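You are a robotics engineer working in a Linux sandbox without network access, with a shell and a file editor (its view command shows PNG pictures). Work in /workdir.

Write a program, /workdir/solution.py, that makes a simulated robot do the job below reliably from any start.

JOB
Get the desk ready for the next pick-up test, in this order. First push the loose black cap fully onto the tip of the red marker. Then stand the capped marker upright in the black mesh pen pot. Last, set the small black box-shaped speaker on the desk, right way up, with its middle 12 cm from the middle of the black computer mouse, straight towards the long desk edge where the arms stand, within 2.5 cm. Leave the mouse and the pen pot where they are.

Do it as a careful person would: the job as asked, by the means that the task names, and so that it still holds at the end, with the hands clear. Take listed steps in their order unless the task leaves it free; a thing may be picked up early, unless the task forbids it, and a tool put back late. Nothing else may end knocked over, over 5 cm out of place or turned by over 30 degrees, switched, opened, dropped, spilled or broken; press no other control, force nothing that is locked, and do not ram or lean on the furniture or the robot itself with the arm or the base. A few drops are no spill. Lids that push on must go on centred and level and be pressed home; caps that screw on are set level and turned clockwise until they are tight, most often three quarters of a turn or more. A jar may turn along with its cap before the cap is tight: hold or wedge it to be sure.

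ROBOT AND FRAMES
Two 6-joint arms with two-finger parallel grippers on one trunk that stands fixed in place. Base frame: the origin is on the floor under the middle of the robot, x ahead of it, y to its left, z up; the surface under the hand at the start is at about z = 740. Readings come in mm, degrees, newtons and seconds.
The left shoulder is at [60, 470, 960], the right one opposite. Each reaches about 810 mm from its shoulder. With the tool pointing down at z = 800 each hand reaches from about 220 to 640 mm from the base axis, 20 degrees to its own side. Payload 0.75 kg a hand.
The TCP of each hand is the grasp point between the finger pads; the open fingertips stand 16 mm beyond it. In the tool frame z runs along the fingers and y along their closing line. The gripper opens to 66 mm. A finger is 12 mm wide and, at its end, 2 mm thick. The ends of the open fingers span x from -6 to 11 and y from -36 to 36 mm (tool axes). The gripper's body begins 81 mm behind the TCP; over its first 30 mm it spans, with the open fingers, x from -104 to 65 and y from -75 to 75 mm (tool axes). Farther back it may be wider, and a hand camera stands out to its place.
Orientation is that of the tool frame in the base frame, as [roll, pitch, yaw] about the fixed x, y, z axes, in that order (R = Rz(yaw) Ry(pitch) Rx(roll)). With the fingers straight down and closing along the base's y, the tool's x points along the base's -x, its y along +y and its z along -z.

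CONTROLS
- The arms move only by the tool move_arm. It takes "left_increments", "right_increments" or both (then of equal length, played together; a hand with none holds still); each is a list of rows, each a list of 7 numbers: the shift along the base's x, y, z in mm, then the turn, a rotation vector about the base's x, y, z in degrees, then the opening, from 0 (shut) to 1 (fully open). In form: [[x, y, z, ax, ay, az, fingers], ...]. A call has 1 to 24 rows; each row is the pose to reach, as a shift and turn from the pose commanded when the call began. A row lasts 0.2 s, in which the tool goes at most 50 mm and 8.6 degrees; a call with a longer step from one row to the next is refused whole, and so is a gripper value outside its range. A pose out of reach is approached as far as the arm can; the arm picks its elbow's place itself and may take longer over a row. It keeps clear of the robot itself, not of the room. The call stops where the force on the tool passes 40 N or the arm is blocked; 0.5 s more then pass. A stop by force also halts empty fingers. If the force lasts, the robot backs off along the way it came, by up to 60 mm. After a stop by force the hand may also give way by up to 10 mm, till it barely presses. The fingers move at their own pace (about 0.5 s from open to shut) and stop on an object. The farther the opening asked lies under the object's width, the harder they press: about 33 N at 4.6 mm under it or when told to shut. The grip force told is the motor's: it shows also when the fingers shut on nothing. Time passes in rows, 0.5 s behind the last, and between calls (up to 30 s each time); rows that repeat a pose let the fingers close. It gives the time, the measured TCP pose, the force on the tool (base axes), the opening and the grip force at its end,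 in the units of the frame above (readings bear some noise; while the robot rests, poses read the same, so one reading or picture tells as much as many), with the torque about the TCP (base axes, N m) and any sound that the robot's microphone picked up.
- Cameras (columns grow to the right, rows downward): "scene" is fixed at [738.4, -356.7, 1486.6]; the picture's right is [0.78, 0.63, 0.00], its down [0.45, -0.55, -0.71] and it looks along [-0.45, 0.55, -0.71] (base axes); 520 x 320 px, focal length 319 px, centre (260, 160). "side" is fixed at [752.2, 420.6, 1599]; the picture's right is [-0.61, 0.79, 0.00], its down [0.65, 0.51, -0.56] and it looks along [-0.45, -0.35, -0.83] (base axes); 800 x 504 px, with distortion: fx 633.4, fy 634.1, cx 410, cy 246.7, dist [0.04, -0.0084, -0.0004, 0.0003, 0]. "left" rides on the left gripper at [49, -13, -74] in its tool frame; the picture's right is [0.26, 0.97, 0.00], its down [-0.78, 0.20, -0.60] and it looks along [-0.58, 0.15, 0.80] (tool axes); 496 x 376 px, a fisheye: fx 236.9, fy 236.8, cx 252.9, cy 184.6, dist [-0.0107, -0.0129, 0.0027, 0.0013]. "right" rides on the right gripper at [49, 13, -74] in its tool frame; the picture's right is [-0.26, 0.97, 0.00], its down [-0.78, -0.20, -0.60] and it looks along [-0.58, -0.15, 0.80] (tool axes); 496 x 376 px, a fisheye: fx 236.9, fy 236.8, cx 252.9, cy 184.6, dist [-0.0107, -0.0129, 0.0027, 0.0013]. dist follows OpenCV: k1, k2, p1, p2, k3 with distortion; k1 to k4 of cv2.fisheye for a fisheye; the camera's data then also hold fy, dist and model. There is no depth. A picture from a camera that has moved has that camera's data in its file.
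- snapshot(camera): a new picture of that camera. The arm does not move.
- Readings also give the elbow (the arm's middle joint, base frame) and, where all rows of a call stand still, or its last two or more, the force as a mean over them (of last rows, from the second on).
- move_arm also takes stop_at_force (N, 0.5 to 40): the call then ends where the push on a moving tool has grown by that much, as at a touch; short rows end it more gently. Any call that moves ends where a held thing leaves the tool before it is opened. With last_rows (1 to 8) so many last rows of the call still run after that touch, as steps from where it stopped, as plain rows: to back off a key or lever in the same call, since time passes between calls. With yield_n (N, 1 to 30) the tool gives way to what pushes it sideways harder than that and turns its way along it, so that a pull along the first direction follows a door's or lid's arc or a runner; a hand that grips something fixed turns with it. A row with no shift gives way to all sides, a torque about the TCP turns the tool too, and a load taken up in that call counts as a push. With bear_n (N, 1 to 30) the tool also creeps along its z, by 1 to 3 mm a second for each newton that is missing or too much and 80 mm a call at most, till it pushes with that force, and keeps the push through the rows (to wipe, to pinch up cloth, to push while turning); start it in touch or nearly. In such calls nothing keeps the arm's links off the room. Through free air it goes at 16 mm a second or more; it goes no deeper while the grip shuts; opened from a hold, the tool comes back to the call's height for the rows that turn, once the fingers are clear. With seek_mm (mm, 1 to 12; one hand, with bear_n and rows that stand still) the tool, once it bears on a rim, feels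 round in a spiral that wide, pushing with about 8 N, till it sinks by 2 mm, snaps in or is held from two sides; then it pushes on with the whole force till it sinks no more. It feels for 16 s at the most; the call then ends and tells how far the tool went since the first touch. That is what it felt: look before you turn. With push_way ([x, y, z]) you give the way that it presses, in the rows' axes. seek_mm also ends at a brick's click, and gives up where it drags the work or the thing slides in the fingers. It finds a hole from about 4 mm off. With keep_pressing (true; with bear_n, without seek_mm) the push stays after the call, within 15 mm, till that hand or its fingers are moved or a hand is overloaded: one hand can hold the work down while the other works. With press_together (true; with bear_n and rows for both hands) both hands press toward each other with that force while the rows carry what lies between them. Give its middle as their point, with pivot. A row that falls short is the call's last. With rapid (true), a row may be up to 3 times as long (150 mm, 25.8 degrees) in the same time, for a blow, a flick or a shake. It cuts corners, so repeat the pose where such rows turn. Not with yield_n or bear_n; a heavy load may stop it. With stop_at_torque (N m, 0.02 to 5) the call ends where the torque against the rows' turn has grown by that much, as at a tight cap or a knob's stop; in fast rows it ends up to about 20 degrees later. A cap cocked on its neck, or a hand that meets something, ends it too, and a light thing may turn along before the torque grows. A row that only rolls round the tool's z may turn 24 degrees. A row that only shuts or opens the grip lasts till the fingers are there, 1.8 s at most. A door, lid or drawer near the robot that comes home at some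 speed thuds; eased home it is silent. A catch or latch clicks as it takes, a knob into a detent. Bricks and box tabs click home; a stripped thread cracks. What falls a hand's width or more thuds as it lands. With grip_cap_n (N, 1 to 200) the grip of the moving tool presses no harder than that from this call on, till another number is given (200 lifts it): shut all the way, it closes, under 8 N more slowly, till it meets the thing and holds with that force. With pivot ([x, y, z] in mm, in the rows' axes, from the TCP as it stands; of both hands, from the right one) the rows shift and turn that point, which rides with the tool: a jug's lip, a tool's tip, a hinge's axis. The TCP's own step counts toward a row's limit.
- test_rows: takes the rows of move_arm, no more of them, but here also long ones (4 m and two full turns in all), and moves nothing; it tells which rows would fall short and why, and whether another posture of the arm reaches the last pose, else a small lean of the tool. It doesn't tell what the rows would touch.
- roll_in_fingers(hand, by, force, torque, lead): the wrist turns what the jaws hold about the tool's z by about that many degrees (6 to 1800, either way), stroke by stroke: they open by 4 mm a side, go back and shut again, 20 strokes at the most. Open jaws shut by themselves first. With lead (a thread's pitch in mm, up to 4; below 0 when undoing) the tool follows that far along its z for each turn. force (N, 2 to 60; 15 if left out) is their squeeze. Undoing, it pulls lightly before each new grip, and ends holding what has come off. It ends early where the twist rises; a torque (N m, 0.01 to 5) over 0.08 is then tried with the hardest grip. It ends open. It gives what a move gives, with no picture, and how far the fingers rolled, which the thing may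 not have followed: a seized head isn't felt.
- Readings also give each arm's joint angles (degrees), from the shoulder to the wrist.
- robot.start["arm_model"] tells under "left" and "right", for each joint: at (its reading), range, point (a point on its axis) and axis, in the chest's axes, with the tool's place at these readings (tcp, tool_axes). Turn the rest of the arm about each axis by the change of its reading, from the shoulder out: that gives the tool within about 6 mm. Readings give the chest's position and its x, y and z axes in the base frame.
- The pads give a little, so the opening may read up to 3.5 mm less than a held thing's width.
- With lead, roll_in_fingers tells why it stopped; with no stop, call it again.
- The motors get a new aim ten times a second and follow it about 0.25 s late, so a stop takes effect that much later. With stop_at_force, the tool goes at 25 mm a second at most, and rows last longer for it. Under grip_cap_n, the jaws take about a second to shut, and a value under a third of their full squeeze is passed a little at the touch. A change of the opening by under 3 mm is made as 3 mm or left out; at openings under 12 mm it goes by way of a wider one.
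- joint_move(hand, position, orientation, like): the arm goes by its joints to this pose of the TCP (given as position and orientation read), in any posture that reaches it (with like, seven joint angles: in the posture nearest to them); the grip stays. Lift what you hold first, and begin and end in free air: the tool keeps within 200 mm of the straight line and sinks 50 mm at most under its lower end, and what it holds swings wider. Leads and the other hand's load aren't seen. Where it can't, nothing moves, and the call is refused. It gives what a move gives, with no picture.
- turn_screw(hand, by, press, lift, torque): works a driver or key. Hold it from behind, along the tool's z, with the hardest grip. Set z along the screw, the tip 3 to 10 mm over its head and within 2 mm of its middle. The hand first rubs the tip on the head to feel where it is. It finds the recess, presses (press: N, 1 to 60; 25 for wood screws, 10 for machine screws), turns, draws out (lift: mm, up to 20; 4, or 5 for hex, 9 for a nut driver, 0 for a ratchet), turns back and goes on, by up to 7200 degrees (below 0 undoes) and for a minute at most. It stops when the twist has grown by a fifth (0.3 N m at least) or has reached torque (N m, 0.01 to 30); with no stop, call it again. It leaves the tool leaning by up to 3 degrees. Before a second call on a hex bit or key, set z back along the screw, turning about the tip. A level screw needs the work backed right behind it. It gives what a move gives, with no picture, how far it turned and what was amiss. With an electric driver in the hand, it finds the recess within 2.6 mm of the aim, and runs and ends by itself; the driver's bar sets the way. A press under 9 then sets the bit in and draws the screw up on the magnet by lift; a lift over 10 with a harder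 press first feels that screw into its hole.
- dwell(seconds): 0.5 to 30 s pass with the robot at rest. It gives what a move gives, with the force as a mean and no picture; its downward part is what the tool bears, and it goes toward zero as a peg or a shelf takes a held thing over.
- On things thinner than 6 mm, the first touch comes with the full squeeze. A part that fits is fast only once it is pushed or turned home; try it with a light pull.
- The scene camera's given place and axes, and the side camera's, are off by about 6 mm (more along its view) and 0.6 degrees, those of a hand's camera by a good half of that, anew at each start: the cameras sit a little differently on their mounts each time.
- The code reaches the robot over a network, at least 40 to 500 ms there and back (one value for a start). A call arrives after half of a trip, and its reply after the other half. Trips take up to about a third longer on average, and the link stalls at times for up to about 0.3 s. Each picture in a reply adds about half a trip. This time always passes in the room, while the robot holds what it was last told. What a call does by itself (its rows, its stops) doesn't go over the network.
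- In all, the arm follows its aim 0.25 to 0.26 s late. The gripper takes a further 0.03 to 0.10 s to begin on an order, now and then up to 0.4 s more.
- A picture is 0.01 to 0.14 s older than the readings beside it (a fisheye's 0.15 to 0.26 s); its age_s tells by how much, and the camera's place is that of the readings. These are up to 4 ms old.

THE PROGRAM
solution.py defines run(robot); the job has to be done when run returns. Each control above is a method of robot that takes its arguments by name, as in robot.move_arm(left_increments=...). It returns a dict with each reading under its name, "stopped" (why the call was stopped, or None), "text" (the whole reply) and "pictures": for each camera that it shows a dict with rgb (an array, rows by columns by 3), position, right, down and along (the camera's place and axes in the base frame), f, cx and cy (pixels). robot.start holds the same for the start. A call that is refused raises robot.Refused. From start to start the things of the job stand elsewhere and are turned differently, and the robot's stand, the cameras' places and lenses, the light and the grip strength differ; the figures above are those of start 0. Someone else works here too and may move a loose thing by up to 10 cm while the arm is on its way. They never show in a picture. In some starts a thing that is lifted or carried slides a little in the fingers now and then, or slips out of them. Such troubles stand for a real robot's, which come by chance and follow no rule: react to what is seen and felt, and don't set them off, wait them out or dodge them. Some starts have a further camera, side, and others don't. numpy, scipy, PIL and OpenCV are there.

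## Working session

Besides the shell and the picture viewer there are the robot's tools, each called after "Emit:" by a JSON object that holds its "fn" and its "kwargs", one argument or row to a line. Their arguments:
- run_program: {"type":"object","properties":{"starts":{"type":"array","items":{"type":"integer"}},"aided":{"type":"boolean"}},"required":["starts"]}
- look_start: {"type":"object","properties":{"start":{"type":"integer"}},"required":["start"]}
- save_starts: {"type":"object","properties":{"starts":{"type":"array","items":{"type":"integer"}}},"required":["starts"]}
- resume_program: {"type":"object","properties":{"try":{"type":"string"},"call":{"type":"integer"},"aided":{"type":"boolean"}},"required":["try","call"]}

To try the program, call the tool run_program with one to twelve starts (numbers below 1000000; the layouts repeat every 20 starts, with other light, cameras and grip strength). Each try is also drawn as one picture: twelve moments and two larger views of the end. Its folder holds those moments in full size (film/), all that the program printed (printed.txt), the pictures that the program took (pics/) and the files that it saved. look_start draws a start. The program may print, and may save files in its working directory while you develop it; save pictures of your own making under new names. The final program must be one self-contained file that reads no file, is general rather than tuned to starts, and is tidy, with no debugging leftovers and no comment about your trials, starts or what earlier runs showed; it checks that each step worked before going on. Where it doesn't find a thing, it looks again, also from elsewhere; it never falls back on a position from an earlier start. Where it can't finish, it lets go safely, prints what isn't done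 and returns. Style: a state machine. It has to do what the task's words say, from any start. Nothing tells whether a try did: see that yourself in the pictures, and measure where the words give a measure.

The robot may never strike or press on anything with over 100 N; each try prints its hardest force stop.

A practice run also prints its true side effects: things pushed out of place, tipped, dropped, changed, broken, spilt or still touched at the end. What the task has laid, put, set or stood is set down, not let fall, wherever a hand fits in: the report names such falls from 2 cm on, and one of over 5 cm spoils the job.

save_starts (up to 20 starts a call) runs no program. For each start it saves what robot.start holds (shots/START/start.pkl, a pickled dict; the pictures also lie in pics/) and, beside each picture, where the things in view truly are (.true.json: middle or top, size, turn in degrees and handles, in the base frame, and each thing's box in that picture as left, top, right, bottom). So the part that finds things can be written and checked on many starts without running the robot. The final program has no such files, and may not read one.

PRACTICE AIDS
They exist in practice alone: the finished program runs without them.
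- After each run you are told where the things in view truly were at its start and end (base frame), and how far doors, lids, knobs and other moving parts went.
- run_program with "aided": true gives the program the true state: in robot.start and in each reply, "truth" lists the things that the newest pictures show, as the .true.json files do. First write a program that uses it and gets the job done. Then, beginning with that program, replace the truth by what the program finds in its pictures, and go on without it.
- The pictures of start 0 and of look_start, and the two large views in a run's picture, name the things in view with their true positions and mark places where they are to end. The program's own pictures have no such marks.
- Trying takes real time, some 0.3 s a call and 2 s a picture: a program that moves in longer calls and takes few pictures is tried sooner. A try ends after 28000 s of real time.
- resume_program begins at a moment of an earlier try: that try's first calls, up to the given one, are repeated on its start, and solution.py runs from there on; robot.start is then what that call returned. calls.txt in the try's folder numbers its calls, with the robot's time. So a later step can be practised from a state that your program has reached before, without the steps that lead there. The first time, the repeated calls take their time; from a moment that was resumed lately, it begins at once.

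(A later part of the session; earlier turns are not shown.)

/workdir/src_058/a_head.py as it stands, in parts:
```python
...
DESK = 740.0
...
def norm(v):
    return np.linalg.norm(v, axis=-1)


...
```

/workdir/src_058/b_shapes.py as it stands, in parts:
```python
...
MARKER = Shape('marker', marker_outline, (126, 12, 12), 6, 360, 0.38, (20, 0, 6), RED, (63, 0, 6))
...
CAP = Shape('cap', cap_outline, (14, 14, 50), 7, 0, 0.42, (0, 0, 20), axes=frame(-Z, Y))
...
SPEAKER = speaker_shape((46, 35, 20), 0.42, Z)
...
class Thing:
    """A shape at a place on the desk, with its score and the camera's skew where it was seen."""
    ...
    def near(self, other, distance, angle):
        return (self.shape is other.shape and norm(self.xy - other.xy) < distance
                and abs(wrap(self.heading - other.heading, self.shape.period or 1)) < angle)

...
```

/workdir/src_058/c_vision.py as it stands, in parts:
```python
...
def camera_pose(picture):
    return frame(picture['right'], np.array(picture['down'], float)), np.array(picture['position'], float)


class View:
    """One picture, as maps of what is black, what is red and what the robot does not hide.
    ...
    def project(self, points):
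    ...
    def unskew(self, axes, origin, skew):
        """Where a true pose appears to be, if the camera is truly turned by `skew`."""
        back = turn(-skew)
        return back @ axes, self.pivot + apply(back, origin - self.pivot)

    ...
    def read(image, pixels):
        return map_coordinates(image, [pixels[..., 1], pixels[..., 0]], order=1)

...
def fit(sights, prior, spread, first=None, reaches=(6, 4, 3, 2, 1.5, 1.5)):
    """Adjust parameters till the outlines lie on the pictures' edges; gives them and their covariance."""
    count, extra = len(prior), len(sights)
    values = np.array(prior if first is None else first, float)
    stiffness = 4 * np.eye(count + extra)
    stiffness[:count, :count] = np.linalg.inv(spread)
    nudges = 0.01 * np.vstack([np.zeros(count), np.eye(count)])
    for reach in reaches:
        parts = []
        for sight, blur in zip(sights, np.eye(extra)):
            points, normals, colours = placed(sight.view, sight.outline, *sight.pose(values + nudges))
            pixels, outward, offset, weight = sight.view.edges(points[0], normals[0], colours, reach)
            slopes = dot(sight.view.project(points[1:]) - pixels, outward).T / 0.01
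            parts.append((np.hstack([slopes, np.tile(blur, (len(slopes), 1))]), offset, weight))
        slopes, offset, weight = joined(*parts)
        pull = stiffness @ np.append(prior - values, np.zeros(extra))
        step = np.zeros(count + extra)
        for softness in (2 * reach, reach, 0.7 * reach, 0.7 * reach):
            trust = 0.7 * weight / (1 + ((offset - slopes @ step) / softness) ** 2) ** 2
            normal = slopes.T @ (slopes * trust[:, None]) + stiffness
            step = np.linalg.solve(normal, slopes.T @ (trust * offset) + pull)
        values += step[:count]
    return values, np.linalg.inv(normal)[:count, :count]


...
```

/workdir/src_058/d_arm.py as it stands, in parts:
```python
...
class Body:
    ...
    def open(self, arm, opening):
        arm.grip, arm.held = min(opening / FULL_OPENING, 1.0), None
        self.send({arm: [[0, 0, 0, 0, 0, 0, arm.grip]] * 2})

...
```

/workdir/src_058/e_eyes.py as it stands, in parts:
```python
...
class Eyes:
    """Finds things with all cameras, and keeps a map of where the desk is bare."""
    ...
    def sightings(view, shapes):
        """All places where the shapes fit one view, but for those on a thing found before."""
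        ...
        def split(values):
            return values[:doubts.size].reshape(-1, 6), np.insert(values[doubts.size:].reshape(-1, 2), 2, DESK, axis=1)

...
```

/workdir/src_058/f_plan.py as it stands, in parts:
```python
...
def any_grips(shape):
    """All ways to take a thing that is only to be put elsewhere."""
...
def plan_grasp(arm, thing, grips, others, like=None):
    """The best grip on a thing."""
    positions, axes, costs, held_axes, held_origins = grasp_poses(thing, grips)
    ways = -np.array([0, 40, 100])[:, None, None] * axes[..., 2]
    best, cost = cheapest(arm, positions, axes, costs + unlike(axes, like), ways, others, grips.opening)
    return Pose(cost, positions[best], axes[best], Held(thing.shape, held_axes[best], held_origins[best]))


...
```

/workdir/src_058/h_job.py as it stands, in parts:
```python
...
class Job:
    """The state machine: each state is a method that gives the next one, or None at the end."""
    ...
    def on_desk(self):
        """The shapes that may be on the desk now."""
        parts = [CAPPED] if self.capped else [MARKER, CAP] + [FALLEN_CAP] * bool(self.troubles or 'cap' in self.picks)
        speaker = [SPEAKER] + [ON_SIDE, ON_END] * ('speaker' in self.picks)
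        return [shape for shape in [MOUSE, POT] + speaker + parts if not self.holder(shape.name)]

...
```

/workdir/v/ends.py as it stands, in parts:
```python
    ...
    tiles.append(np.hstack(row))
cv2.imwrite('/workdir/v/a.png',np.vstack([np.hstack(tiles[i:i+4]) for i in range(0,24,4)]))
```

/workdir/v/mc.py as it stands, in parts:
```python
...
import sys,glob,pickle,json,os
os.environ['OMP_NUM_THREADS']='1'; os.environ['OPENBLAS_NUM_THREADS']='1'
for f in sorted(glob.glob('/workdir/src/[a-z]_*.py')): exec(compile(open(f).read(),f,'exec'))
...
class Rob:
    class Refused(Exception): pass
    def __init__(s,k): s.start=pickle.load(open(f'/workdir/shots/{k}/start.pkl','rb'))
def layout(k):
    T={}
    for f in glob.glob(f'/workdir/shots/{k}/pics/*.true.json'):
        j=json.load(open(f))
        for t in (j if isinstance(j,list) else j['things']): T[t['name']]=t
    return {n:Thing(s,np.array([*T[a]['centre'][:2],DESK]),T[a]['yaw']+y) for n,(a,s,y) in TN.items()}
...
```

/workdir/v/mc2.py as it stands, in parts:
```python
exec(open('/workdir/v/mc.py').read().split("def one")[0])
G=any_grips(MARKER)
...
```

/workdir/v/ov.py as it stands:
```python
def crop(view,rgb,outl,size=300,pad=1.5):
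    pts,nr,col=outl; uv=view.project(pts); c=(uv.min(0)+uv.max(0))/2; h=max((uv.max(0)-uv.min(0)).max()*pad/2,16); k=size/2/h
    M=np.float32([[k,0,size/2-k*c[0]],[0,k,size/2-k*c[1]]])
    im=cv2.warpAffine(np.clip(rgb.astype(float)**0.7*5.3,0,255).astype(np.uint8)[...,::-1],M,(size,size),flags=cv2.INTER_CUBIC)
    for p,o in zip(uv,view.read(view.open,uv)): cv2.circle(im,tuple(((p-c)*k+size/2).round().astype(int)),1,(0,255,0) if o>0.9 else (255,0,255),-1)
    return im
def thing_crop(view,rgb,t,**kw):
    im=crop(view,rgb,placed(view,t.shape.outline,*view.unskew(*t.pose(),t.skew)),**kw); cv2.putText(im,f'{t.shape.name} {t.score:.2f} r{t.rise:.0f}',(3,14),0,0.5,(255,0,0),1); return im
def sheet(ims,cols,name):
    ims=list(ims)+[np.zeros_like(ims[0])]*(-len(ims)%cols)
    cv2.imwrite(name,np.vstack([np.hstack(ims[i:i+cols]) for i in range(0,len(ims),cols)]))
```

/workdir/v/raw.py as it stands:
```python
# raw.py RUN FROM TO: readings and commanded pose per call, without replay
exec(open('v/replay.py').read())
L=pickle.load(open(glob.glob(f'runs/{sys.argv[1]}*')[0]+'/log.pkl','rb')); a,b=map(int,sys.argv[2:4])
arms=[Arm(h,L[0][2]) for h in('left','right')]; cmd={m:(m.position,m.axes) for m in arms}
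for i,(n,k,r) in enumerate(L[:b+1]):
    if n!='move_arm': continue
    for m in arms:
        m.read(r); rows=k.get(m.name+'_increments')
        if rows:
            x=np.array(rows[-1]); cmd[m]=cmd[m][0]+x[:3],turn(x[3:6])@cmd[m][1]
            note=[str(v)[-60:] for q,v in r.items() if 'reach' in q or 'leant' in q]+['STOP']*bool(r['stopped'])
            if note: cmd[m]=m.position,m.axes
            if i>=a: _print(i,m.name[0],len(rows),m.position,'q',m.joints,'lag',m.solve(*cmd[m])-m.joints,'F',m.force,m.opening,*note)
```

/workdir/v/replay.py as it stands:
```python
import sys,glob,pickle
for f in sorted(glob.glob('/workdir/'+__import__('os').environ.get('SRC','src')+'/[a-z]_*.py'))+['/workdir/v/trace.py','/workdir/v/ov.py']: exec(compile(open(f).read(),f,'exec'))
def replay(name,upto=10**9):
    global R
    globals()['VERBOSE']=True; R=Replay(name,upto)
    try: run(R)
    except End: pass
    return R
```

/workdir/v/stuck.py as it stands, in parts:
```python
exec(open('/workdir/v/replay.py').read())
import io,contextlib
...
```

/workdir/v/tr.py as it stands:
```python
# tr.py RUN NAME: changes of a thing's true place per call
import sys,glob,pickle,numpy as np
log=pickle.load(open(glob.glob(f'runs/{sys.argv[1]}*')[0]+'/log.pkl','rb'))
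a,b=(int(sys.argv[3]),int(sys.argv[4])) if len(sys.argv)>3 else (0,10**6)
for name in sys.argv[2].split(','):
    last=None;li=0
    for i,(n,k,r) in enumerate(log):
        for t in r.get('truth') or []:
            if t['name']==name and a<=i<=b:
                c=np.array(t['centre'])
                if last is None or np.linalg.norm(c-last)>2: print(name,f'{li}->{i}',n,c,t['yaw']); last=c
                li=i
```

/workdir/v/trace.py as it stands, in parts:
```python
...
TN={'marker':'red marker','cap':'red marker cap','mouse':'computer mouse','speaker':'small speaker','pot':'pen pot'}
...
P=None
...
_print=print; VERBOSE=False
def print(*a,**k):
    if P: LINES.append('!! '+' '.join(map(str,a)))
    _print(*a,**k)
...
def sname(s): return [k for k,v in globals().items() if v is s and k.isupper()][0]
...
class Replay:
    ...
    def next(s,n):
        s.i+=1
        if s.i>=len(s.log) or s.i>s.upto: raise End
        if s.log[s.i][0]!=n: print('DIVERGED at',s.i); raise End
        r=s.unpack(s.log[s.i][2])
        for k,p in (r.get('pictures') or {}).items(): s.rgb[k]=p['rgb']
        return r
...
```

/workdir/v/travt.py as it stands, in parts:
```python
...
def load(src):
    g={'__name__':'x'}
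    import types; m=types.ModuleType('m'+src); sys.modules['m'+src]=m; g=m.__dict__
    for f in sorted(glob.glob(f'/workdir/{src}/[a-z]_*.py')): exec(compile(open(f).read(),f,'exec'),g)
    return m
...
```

```bash
cd /workdir; cut -c1-170 runs/058_start298/trace.txt | head -52; python3 v/tr.py 058_start298 'red marker'; SRC=src_058 python3 v/raw.py 058_start298 10 90 | cut -c1-150
```

```text
[0 0s]    seen mou [ 471. -127.] h3 s0.80 e[ 4. -3.] | pot [408.  25.] h0 s1.14 e[ 3. -4.] | spe [633.  77.] h53 s0.98 e[ 1. -3.] | mar [417. -54.] h1 s0.85 e[ 4. -4.] | 
[0 0s] == take marker right 10.8 (0, 15, -15, 30, -30, -42) ['left']
[4 8s]    seen mou 0.75 e6 | pot 0.81 e6 | spe 0.89 e4 | mar 0.85 e6 | cap 0.50 e5
[9 20s]    seen mou 0.44 e5 | pot 0.78 e6 | spe 0.88 e4 | mar 1.14 e5
[9 20s]    close mar [419. -57.] h1 s0.83 e[ 6. -7.] z-1 skew [ 0.8 -1.1  0.6]
[13 26s]    seen mou 0.45 e3 | pot 0.95 e5 | spe 0.88 e3 | mar 1.15 e4
[13 26s]    close mar [418. -56.] h1 s0.85 e[ 5. -6.] z-2 skew [ 0.9 -2.6  0.2]
[23 41s]    touch -0.2 [-10.9, -15.8, 15.8]
[25 44s]    shut right 9.9 32.7
[26 46s] == pass_on
[29 46s]    seen mou 0.45 e1 | pot 0.79 e4 | spe 0.89 e2
[33 54s]    seen mou 0.91 e6 | pot 0.42 e8 | spe 0.88 e7 | cap 0.64 e7
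[34 54s]    in_fingers [(0.56, array([-3.4,  0.1, -1. ,  1.4, -0. ])), (0.58, array([-3.2,  0.5, -4. , -1.5, -0.4]))]
[40 65s]    touch 0.6 [-9.8, -15.3, 12.3]
[43 69s] == survey
[46 69s]    seen mou 0.96 e4 | pot 0.43 e4 | spe 0.86 e2 | cap 0.53 e3 | mar 0.89 e7
[50 76s]    seen mou 0.93 e3 | pot 0.63 e4 | spe 0.97 e2 | cap 0.50 e3 | mar 0.64 e8
[54 85s]    seen mou 0.84 e3 | pot 0.59 e5 | spe 1.33 e4 | mar 0.99 e5 | cap 0.61 e4
[54 85s] == take marker left 2.9 (28,) []
[58 94s]    seen mou 0.45 e2 | pot 0.60 e4 | spe 0.96 e3 | mar 0.93 e3
[62 104s]    seen mou 0.76 e1 | pot 0.42 e2 | spe 0.58 e3 | mar 1.67 e2
[62 104s]    close mar [ 285. -146.] h-98 s0.96 e[-0. -4.] z-4 skew [-4.3  0.2 -0.1]
[67 114s]    seen mou 0.45 e10 | pot 0.42 e12 | spe 0.58 e11 | mar 1.19 e2
[67 114s]    close mar [ 286. -141.] h-98 s0.99 e[1. 1.] z-8 skew [-2.9 -0.1 -0.2]
[75 131s]    touch 2.7 [5.8, -10.5, 9.4]
[77 135s]    shut left 0.0 25.4
!! fetch_parts: the fingers have not closed properly on the marker
[78 136s] == recover
[79 139s] == survey
[82 139s]    seen mou 0.49 e10 | pot 0.40 e12 | spe 0.59 e11 | mar 0.40 e24
!! survey: moved meanwhile: marker
[82 139s] == recover
[82 139s] == survey
[87 154s]    seen mou 0.49 e7 | pot 0.64 e8 | spe 1.00 e6 | cap 0.52 e6 | mar 1.25 e8
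[91 161s]    facing FALLEN_CAP 41 true -90.0 0
[91 161s]    seen mou 0.86 e3 | pot 0.63 e5 | spe 1.41 e4 | mar 1.40 e4 | cap 0.93 e22
[91 161s] == take marker left inf (28,) []
!! fetch_parts: the hand cannot get at the marker
[91 161s] == recover
[91 161s] == survey
[94 161s]    facing FALLEN_CAP 221 true -90.0 0
[94 161s]    seen mou 0.86 e4 | pot 0.65 e6 | spe 1.41 e5 | mar 1.38 e5 | cap 0.97 e22
[94 161s] == take marker left inf (28,) []
!! fetch_parts: the hand cannot get at the marker
[94 161s] == recover
[94 161s] == survey
[97 161s]    facing FALLEN_CAP 401 true -90.0 0
[97 161s]    seen mou 0.84 e5 | pot 0.64 e7 | spe 1.39 e5 | mar 1.40 e6 | cap 0.96 e22
[97 161s] == take marker left inf (28,) []
!! fetch_parts: the hand cannot get at the marker
[97 161s] == recover
[97 161s] == survey
red marker 0->0 start [413. -50. 746.] -90.0
red marker 25->26 move_arm [414. -50. 767.] -91.0
red marker 29->30 move_arm [ 289. -140.  775.] 169.0
red marker 34->35 move_arm [ 284. -142.  765.] 169.0
red marker 35->36 move_arm [ 283. -142.  760.] 169.0
red marker 36->37 move_arm [ 283. -143.  755.] 169.0
red marker 37->38 move_arm [ 284. -143.  752.] 169.0
red marker 38->39 move_arm [ 284. -143.  749.] 169.0
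red marker 40->41 move_arm [ 284. -142.  747.] 169.0
red marker 67->68 move_arm [ 204. -104.  746.] 168.0
10 r 4 [349.5 -62.7 795.4] q [  58.1   34.8   92.9  -13.6   41.1 -112. ] lag [-0.1  0.3  0.5 -1.3 -3.   1.5] F [-6.1, -6.8, 4.8] 25.2
14 r 3 [354.9 -60.8 766.6] q [  57.3   39.3   90.8  -12.4   39.6 -113.3] lag [-0.1  0.4  0.1 -0.5 -2.7  0.7] F [-9.6, -12.2, 6.7] 25.2
15 r 2 [355.6 -59.  767.3] q [  57.5   39.4   90.5  -12.7   39.6 -113. ] lag [ 0.2  0.4  0.4 -0.9 -3.2  0.9] F [-5.5, -9.8, 5.0] 25.2
16 r 2 [357.3 -57.5 761.1] q [  57.2   40.5   89.6  -12.    39.4 -113.8] lag [-0.3  0.4  0.2 -0.6 -3.   0.5] F [-9.0, -12.6, 5.8] 25.2
17 r 2 [359.1 -56.2 761.5] q [  57.2   40.6   89.5  -12.4   39.  -113.9] lag [ 0.1  0.3  0.4 -1.2 -2.7  1.3] F [-5.5, -7.2, 4.7] 25.2
18 r 2 [359.5 -58.5 761. ] q [  57.2   40.7   89.4  -12.9   39.6 -113. ] lag [ 0.2  0.3  0.4 -1.2 -2.5  1.2] F [-7.6, -13.5, 4.0] 25.2
19 r 2 [358.  -58.  762.4] q [  57.2   40.6   89.1  -12.1   40.4 -113.9] lag [-0.2  0.3  0.3 -0.7 -2.7  0.8] F [-10.3, -15.4, 3.1] 25.2
20 r 2 [359.  -57.  762.9] q [  57.1   40.8   88.6  -11.7   40.8 -114.3] lag [-0.1  0.2  0.9 -1.1 -3.1  1.2] F [-10.0, -14.3, 3.8] 19.2
21 r 2 [358.5 -57.9 757.9] q [  57.    41.1   89.2  -11.8   39.6 -114.1] lag [-0.1  0.3  1.5 -1.3 -3.6  1.2] F [1.7, 4.5, 5.4] 19.2
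22 r 2 [358.2 -57.7 755.3] q [  57.    41.3   89.5  -11.9   38.7 -114.3] lag [ 0.2  0.6  1.1 -1.4 -3.2  1.5] F [3.0, 6.1, 11.6] 19.6
23 r 2 [358.2 -57.3 755.3] q [  57.1   41.3   89.6  -12.2   38.6 -113.6] lag [ 0.1  1.1  0.2 -1.2 -3.5  1. ] F [-10.9, -15.8, 15.8] 20.1
24 r 2 [359.4 -57.1 756.7] q [  56.9   41.3   89.1  -11.6   39.2 -114.4] lag [-0.  -1.8  0.7 -1.2 -2.9  1.3] F [-2.6, -3.6, -5.9] 19.2
25 r 6 [359.9 -56.5 757.4] q [  56.9   41.3   89.   -11.7   39.2 -114.4] lag [-0.  -1.7  0.8 -1.2 -2.9  1.3] F [2.5, 4.1, 0.1] 9.9
26 r 4 [360.  -57.4 777.4] q [  56.9   39.    88.6  -11.1   42.3 -115.3] lag [ 0.  -2.5  1.  -1.1 -3.   1.2] F [-2.2, -2.2, -9.6] 9.9
30 r 16 [304.8 -92.1 787.2] q [ 58.7  42.1  80.5  -3.8  71.5 -19.4] lag [ 0.5  0.6  0.1 -1.  -0.7  1.4] F [1.5, 4.2, 5.0] 9.9
35 r 3 [299.6 -94.4 774.6] q [ 59.4  45.   78.4  -4.4  74.1 -18.8] lag [ 0.7  0.7 -0.8 -1.1 -0.3  1.1] F [-8.9, -17.3, 3.4] 9.7
36 r 2 [298.8 -94.1 769. ] q [ 59.3  45.7  78.2  -4.1  73.8 -19.1] lag [ 0.3  0.6 -0.7 -0.8 -0.8  0.9] F [-9.6, -14.5, 5.5] 9.7
37 r 2 [298.6 -95.6 765.5] q [ 59.3  45.6  79.1  -4.1  72.5 -19.1] lag [ 0.4  1.2 -0.8 -1.1 -0.   1.1] F [2.3, 5.0, 5.8] 9.7
38 r 2 [299.3 -95.3 761.5] q [ 59.2  46.3  78.6  -4.   72.5 -18.9] lag [ 0.5  0.9 -1.1 -1.2 -0.1  1. ] F [-4.7, -6.2, 5.0] 9.7
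39 r 2 [299.7 -94.8 759.3] q [ 59.3  46.6  78.7  -4.3  72.1 -18.8] lag [ 0.7  1.1 -1.2 -1.  -0.5  0.7] F [-5.5, -10.5, 7.7] 9.7
40 r 2 [300.1 -94.6 758.5] q [ 59.2  46.7  78.5  -4.1  72.  -19.1] lag [ 0.5  1.5 -1.1 -0.9 -0.9  1. ] F [-9.8, -15.3, 12.3] 9.5
41 r 2 [300.  -94.3 758.7] q [ 59.2  46.8  78.4  -4.2  72.2 -18.8] lag [ 0.7  0.8 -0.9 -1.1 -0.1  0.9] F [-9.0, -17.4, 5.4] 9.5
42 r 2 [299.9 -94.6 758.9] q [ 59.3  46.8  78.3  -4.3  72.4 -18.9] lag [ 0.7  0.8 -0.8 -1.  -0.4  1. ] F [-5.4, -9.0, -0.1] 29.6
43 r 5 [303.4 -78.5 811.8] q [ 59.8  44.2  71.7  -3.9  81.9 -19.1] lag [ 0.6 -1.8 -0.8 -0.9 -0.2  0.6] F [0.0, -2.3, -9.2] 29.6
47 l 9 [325.3 238.5 993.9] q [-41.1   0.4 102.2  -0.   78.2  -0.7] lag [-0.7  0.8 -0.3  1.1 -1.  -0.6] F [-9.2, 9.6, -2.7] 66.0
51 r 16 [ 329.3 -239.7 1006.1] q [ 40.6  -0.7 101.2  -0.1  78.6   0. ] lag [ 0.3 -1.2  0.5 -0.8 -0.7  0.8] F [11.7, 10.8, 3.5] 65.6
55 r 9 [ 292.1 -393.6 1005.9] q [ 18.1 -21.6 122.2   0.1  78.2  -0.2] lag [ 0.6 -0.5  1.1 -0.9 -0.8  1. ] F [13.1, 5.4, 2.6] 65.6
59 l 20 [288.8 -97.2 835.7] q [ -63.6   45.9   65.7  -18.8   47.7 -134.5] lag [ 0.3  0.7 -1.2 -2.3 -0.2  1.9] F [-6.8, 17.3, 3.6] 29.9
63 l 24 [ 286.1 -125.1  784.9] q [ -65.1   58.    51.4  -16.6   52.  -138.9] lag [ 0.3  1.2 -1.5 -1.8  0.3  1.5] F [2.9, -2.1, 4.9] 29.9
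64 l 1 [ 285.8 -124.9  783.4] q [ -65.2   58.2   51.4  -16.5   52.  -138.9] lag [ 0.3  1.1 -1.5 -1.9  0.4  1.5] F [1.8, -0.3, 3.6] 29.9
68 l 9 [ 286.4 -134.5  755.6] q [ -65.2   62.5   48.6  -18.4   49.1 -138.1] lag [ 0.2  0.8 -1.6 -1.9  0.3  1.6] F [-9.1, 18.9, 4.7] 29.9
69 l 2 [ 286.3 -135.8  760.2] q [ -65.2   62.6   47.6  -18.3   50.3 -138. ] lag [ 0.2  0.8 -2.2 -1.4  0.3  1.1] F [-5.0, 10.7, 2.8] 29.9
70 l 5 [ 283.2 -139.4  752.7] q [ -65.9   63.9   46.3  -17.3   50.  -139.5] lag [ 0.4  1.1 -2.2 -1.8  0.2  1.7] F [-8.2, 17.7, 4.8] 29.9
71 l 2 [ 285.6 -140.7  753.5] q [ -65.6   64.2   45.8  -18.    50.  -138.7] lag [ 0.8  0.8 -1.6 -2.6 -0.3  2.4] F [-11.9, 25.0, 6.7] 29.9
72 l 2 [ 286.  -141.6  754.6] q [ -65.5   64.2   45.7  -18.5   49.9 -138.2] lag [ 0.7  0.8 -1.5 -2.1 -0.2  1.9] F [-8.1, 17.2, 4.2] 19.0
73 l 5 [ 288.  -143.   752.8] q [ -65.4   64.6   45.2  -18.2   49.5 -138.1] lag [ 0.3  1.  -1.5 -1.9  0.1  1.6] F [-4.4, 10.5, 4.7] 19.0
74 l 3 [ 288.1 -142.6  750.8] q [ -65.4   64.7   45.4  -18.2   49.2 -138.1] lag [ 0.3  1.3 -1.8 -1.9  0.5  1.7] F [-6.4, 15.6, 7.0] 19.0
75 l 9 [ 288.9 -145.2  750.7] q [ -65.4   65.3   44.3  -18.7   49.3 -137.7] lag [ 0.2  1.2 -0.9 -1.6  0.   1.4] F [5.8, -10.5, 9.4] 19.0
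76 l 5 [ 288.3 -143.5  750.7] q [ -65.3   65.    44.9  -18.8   49.4 -137.9] lag [ 0.2  0.3 -1.1 -1.2  0.8  1.2] F [4.2, -8.4, -0.1] 18.5
77 l 6 [ 285.7 -142.8  750.5] q [ -65.4   65.    45.   -18.9   49.8 -137.6] lag [ 0.3  0.4 -1.2 -1.1  0.3  1. ] F [8.0, -20.1, 1.4] 0.0
78 l 2 [ 285.9 -142.3  750.6] q [ -65.4   65.    44.8  -18.8   50.1 -137.7] lag [ 0.3  0.3 -1.1 -1.3  0.   1. ] F [-9.5, 20.5, 1.3] 29.9
79 l 10 [ 284.5 -142.9  792.9] q [ -65.6   61.    44.2  -17.2   54.8 -139.5] lag [ 0.4 -1.9 -1.  -1.8 -0.3  1.6] F [-1.2, 5.0, -7.9] 29.9
83 l 24 [337.  -53.2 866.8] q [-58.2  43.6  61.8 -13.3  60.1 -98.9] lag [ 0.5  0.  -1.3 -0.8  1.1  1.1] F [5.9, -11.8, 1.2] 66.0
84 l 22 [ 328.2  237.  1009.4] q [-39.3  -0.9 100.9  -3.   78.8   2.5] lag [-0.6 -1.1  0.7  1.2 -0.7 -0.6] F [11.0, -10.9, 1.2] 66.0
88 r 9 [ 325.  -241.9  993.1] q [ 40.7   0.3 102.5   0.   78.5   0.2] lag [ 0.8  1.1 -0.6 -0.9 -0.8  0.8] F [-9.9, -10.1, -3.7] 65.6
```

View /workdir/runs/058_start298/film.png

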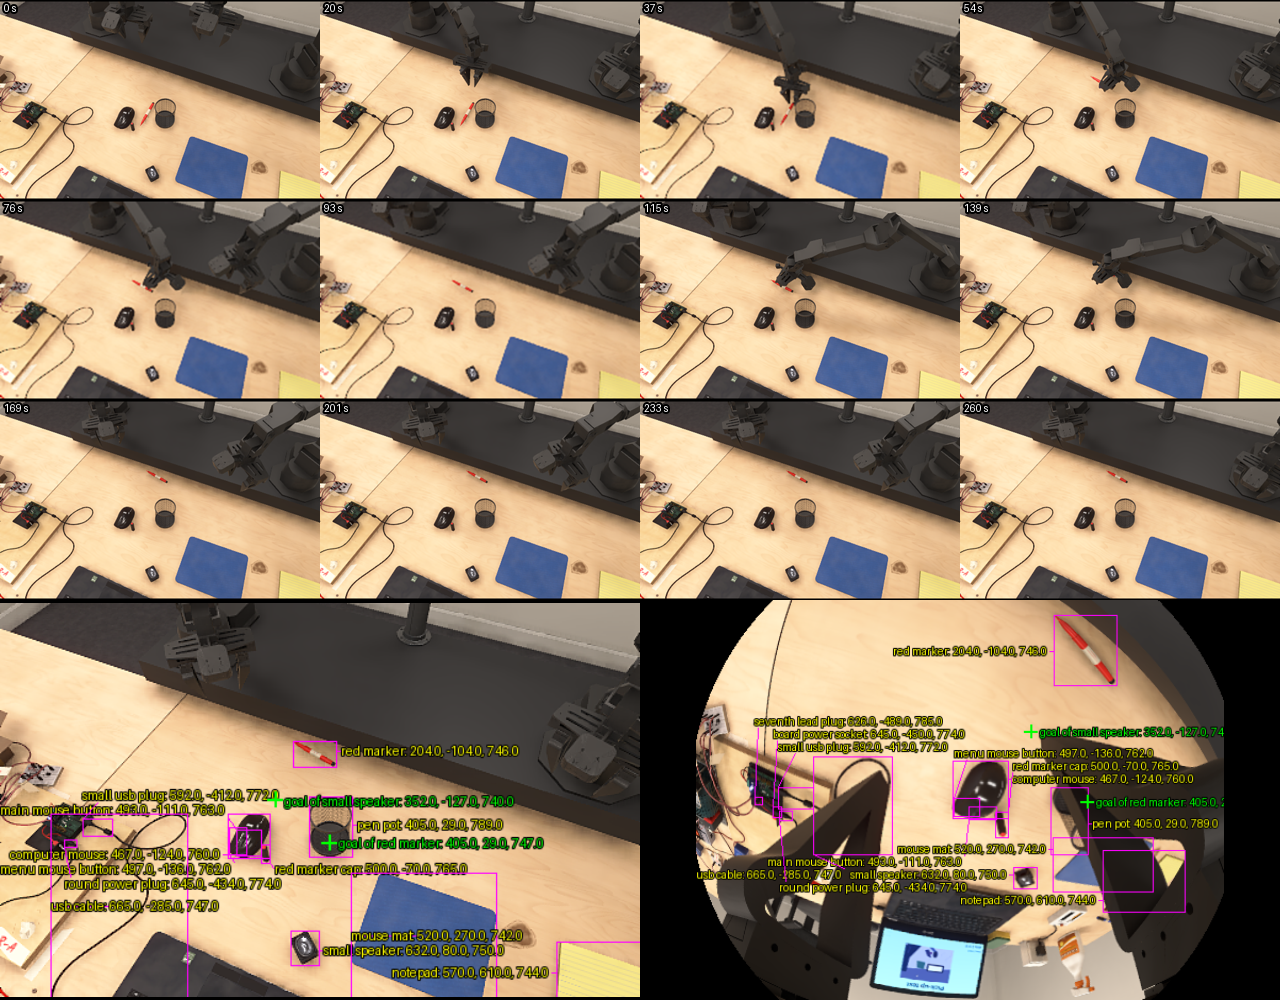

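```bash
cd /workdir; cat > /tmp/t.py <<'E'
import os; os.environ['SRC']='src_058'
exec(open('/workdir/v/replay.py').read())
import io,contextlib
with contextlib.redirect_stdout(io.StringIO()):
    try: replay('058_start298',91)
    except BaseException as e: pass
J=JOB
pickle.dump({n:(sname(t.shape),t.base,t.heading) for n,t in J.things.items()},open('/tmp/t298b.pkl','wb'))
tiles=[]
for cam,v in J.eyes.views.items():
    for t in J.eyes.sightings(v,J.on_desk()):
        if t.shape.name=='cap' and norm(t.xy-[500,-70])<90: _print(cam,sname(t.shape),t.xy,round(t.heading),round(t.score,2))
    px=v.project(v.unskew(np.eye(3),np.array([500,-70,760.]),v.skew)[1]); im=R.rgb[cam][...,::-1].copy()
    tiles.append(cv2.resize(cv2.getRectSubPix(im,(70,70),tuple(map(float,px))),(350,350),interpolation=cv2.INTER_CUBIC))
cv2.imwrite('/workdir/v/a.png',np.hstack(tiles))
# platform edge
for k in (0,18):
  st=pickle.load(open(f'/workdir/shots/{k}/start.pkl','rb')); ims=[]
  for cam in ('scene','side'):
    p=st['pictures'][cam]; v=View(p,*camera_pose(p)); im=cv2.resize(p['rgb'][...,::-1],None,fx=1.5,fy=1.5)
    for x,z,c in ((190,860,(0,0,255)),(190,740,(0,255,0)),(160,840,(255,0,0))):
        for y in range(-500,501,50): cv2.circle(im,tuple(int(round(a)) for a in (v.project(np.array([x,y,z],float))+.5)*1.5-.5),1,c,-1)
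    ims.append(im[:480,:1000 if cam=='side' else 600])
  cv2.imwrite(f'/workdir/v/b{k}.png',np.hstack(ims))
E
python3 /tmp/t.py
```

```text
scene CAP [499.7 -76.6] 0 0.59
scene FALLEN_CAP [485.3 -89.2] 42 0.53
left FALLEN_CAP [ 511.8 -153.9] 222 0.56
left FALLEN_CAP [ 512.5 -153.1] 41 0.54
left CAP [524.9 -95.8] 0 0.45
right FALLEN_CAP [548.2 -60. ] 39 0.76
right FALLEN_CAP [548.3 -60. ] 219 0.75
right CAP [513.3 -78.9] 0 0.53
```

View /workdir/v/a.png

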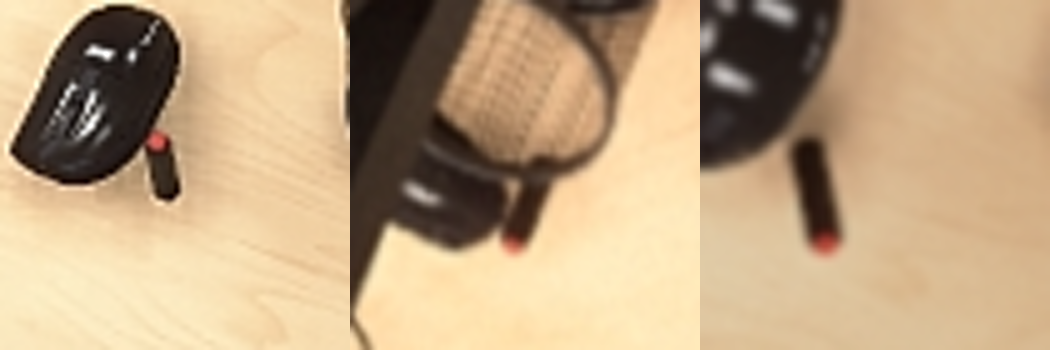

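View /workdir/v/b18.png

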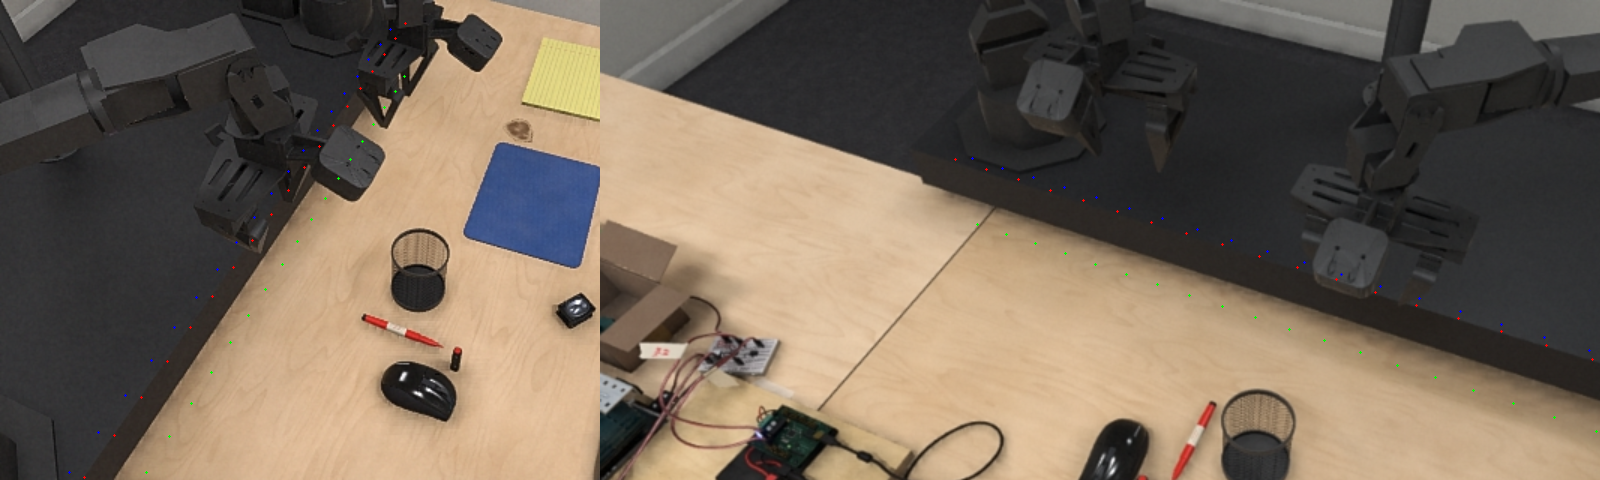

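```bash
cd /workdir; cat > /tmp/t.py <<'E'
exec(open('/workdir/v/mc.py').read().split("def one")[0])
J=Job(Rob(18)); base=layout(18); G=any_grips(MARKER)
VAR={'now':G,'roll32':replace(G,rolls=(0,-10,10,-20,20,-32,32)),'twist25':replace(G,twists=(0,-25,25)),'both':replace(G,twists=(0,-25,25),rolls=(0,-10,10,-20,20,-32,32)),'p45':replace(G,pitches=G.pitches+(42,))}
np.set_printoptions(precision=0,suppress=True,linewidth=200)
for n,g in VAR.items():
    print(n)
    for x in (205,220,235,250,265):
        print(' ',x,np.array([[min(plan_grasp(a,Thing(MARKER,np.array([x,y,DESK]),h),g,[]).cost for a in J.arms) for h in (0,45,78,90,135,180,258)] for y in (-104,0)]).ravel())
print('cap',[[round(min(plan_grasp(a,Thing(CAP,np.array([x,y,DESK]),0),any_grips(CAP),[]).cost for a in J.arms)) if np.isfinite(min(plan_grasp(a,Thing(CAP,np.array([x,y,DESK]),0),any_grips(CAP),[]).cost for a in J.arms)) else 'inf' for x in (205,220,235,250,265)] for y in (-104,0)])
print('speaker',np.array([[min(plan_grasp(a,Thing(SPEAKER,np.array([x,y,DESK]),20),any_grips(SPEAKER),[]).cost for a in J.arms) for x in (205,220,235,250,265)] for y in (-104,0)]))
E
python3 /tmp/t.py; python3 - <<'E'
import pickle,numpy as np
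st=pickle.load(open('/workdir/shots/18/start.pkl','rb')); m=st['arm_model']['left']; print(np.round(m['point']), m['range'])
E
```

```text
now
  205 [ 1.  9. inf inf  1.  0. inf  2.  8. inf inf  1.  2. inf]
  220 [ 0.  2. inf inf  1.  0. 14.  1.  1. inf inf  1.  1. 14.]
  235 [ 0.  1.  7. 26.  0.  0.  7.  1.  0.  7. 26.  0.  1.  7.]
  250 [0. 1. 3. 7. 0. 0. 3. 1. 0. 3. 7. 0. 1. 3.]
  265 [0. 1. 1. 3. 0. 0. 1. 1. 0. 1. 4. 0. 1. 1.]
roll32
  205 [ 1.  8. inf inf  1.  0. 25.  2.  7. inf inf  1.  2. 25.]
  220 [ 0.  3. 18. 21.  1.  0. 14.  2.  2. 17. 22.  1.  2. 14.]
  235 [ 0.  1.  7. 16.  0.  0.  7.  1.  0.  7. 16.  0.  1.  7.]
  250 [0. 1. 4. 7. 0. 0. 3. 1. 0. 4. 7. 0. 1. 3.]
  265 [0. 1. 2. 3. 0. 0. 2. 1. 0. 2. 4. 0. 1. 2.]
twist25
  205 [ 1.  7. 47. inf  1.  0. 17.  2.  8. 46. inf  1.  2. 16.]
  220 [ 0.  2. 10. 19.  1.  0.  7.  1.  1. 10. 19.  1.  1.  7.]
  235 [ 0.  1.  6.  9.  0.  0.  5.  1.  0.  5. 10.  0.  1.  5.]
  250 [0. 1. 3. 6. 0. 0. 3. 1. 0. 3. 6. 0. 1. 3.]
  265 [0. 1. 1. 3. 0. 0. 1. 1. 0. 1. 4. 0. 1. 1.]
both
  205 [ 1.  7. 47. inf  1.  0. 17.  2.  7. 46. inf  1.  2. 16.]
  220 [ 0.  3. 10. 19.  1.  0.  7.  2.  2. 10. 19.  1.  2.  7.]
  235 [ 0.  1.  6.  9.  0.  0.  6.  1.  0.  6. 10.  0.  1.  6.]
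  250 [0. 1. 4. 6. 0. 0. 3. 1. 0. 4. 6. 0. 1. 3.]
  265 [0. 1. 2. 3. 0. 0. 2. 1. 0. 2. 4. 0. 1. 2.]
p45
  205 [ 1.  5. inf inf  1.  0. inf  2.  5. inf inf  1.  2. inf]
  220 [ 0.  2. inf inf  1.  0. 14.  1.  1. inf inf  1.  1. 14.]
  235 [ 0.  1.  7. 26.  0.  0.  7.  1.  0.  7. 26.  0.  1.  7.]
  250 [0. 1. 3. 7. 0. 0. 3. 1. 0. 3. 7. 0. 1. 3.]
  265 [0. 1. 1. 3. 0. 0. 1. 1. 0. 1. 4. 0. 1. 1.]
cap [[12, 1, 0, 0, 0], [13, 1, 0, 0, 0]]
speaker [[35.  5.  5.  1.  1.]
 [35.  7.  3.  1.  1.]]
[[ 60. 470. -48.]
 [ 60. 470.   0.]
 [ 60. 470.   0.]
 [159. 340. 258.]
 [280. 180. 261.]
 [341. 101. 263.]
 [340. 102. 158.]] [[-175.0, 175.0], [-104.0, 70.0], [0.0, 0.0], [2.0, 178.0], [-175.0, 175.0], [-105.0, 126.0], [-175.0, 175.0]]
```

```bash
cd /workdir; cat > v/spread.py <<'E'
import os,sys
os.environ['OMP_NUM_THREADS']='1'; os.environ['OPENBLAS_NUM_THREADS']='1'
run_=sys.argv[1]; os.environ['SRC']='src_'+run_[:3]
exec(open('/workdir/v/replay.py').read())
cv2.setNumThreads(1)
NOSIDE=run_[:3] in('056','057','058')
import io,contextlib
OUT=[]; N=[0]
_s=Eyes.sightings; CUR={}
def sightings(view,shapes):
    r=_s(view,shapes); CUR[id(view)]=r; return r
Eyes.sightings=staticmethod(sightings)
_a=Eyes.adjust
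def adjust(self,views,groups):
    found={c:CUR[id(v)] for c,v in views.items()}; best={}
    for camera,things in found.items():
        for thing in things:
            reach={o:45+10*views[o].doubt for o in found}
            group={o:next((t for t in found[o] if t.near(thing,reach[o],25)),None) for o in found}
            group={o:t for o,t in {**group,camera:thing}.items() if t}
            strayed=norm(thing.xy-self.body.trails.get(thing.shape.name,thing.xy)).min()
            score=sum(t.score-0.6*t.shape.least for t in group.values())-max(strayed/200-1,0)
            merit=score-0.2*sum((norm(t.xy-thing.xy)/reach[o])**2 for o,t in group.items())
            if score>0.4*thing.shape.least+0.17 and merit>best.get(thing.shape.name,(-9,))[0]: best[thing.shape.name]=merit,score,group
    for n,(s,g) in groups.items():
        N[0]+=1; m,s2,g2=best[n]
        if set(map(id,g.values()))!=set(map(id,g2.values())):
            T=P.T[TN[n]]; d=lambda g,s:f'{sname(next(iter(g.values())).shape)} {s:.2f} '+' '.join(f'{c[:2]}{norm(t.xy-T["centre"][:2]):.0f}' for c,t in g.items())
            if next(iter(g.values())).shape is not next(iter(g2.values())).shape or min(norm(a.xy-b.xy) for a in g.values() for b in g2.values())>1: OUT.append(f'{run_} [{len(P.log)-1}] tilt {T.get("tilt")} old {d(g,s)} -> new {d(g2,s2)}')
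    return _a(self,views,groups)
Eyes.adjust=adjust
with contextlib.redirect_stdout(io.StringIO()):
    try: replay(run_)
    except BaseException as e: pass
_print('\n'.join(OUT+[f'{run_} {N[0]} sightings']))
E
time (ls runs | grep -E '^05[3678]_' | xargs -P2 -n1 python3 v/spread.py > /tmp/spread.txt 2>&1); grep -v sightings /tmp/spread.txt | cut -c1-170; grep -c sightings /tmp/spread.txt
```

```text
Still running in the background as job /tmp/bash_jobs.1000/86920d07e030 (pid 16664).
```

```bash
cd /workdir; grep -v sightings /tmp/spread.txt | cut -c1-170; grep -c sightings /tmp/spread.txt
```

```text
13
```

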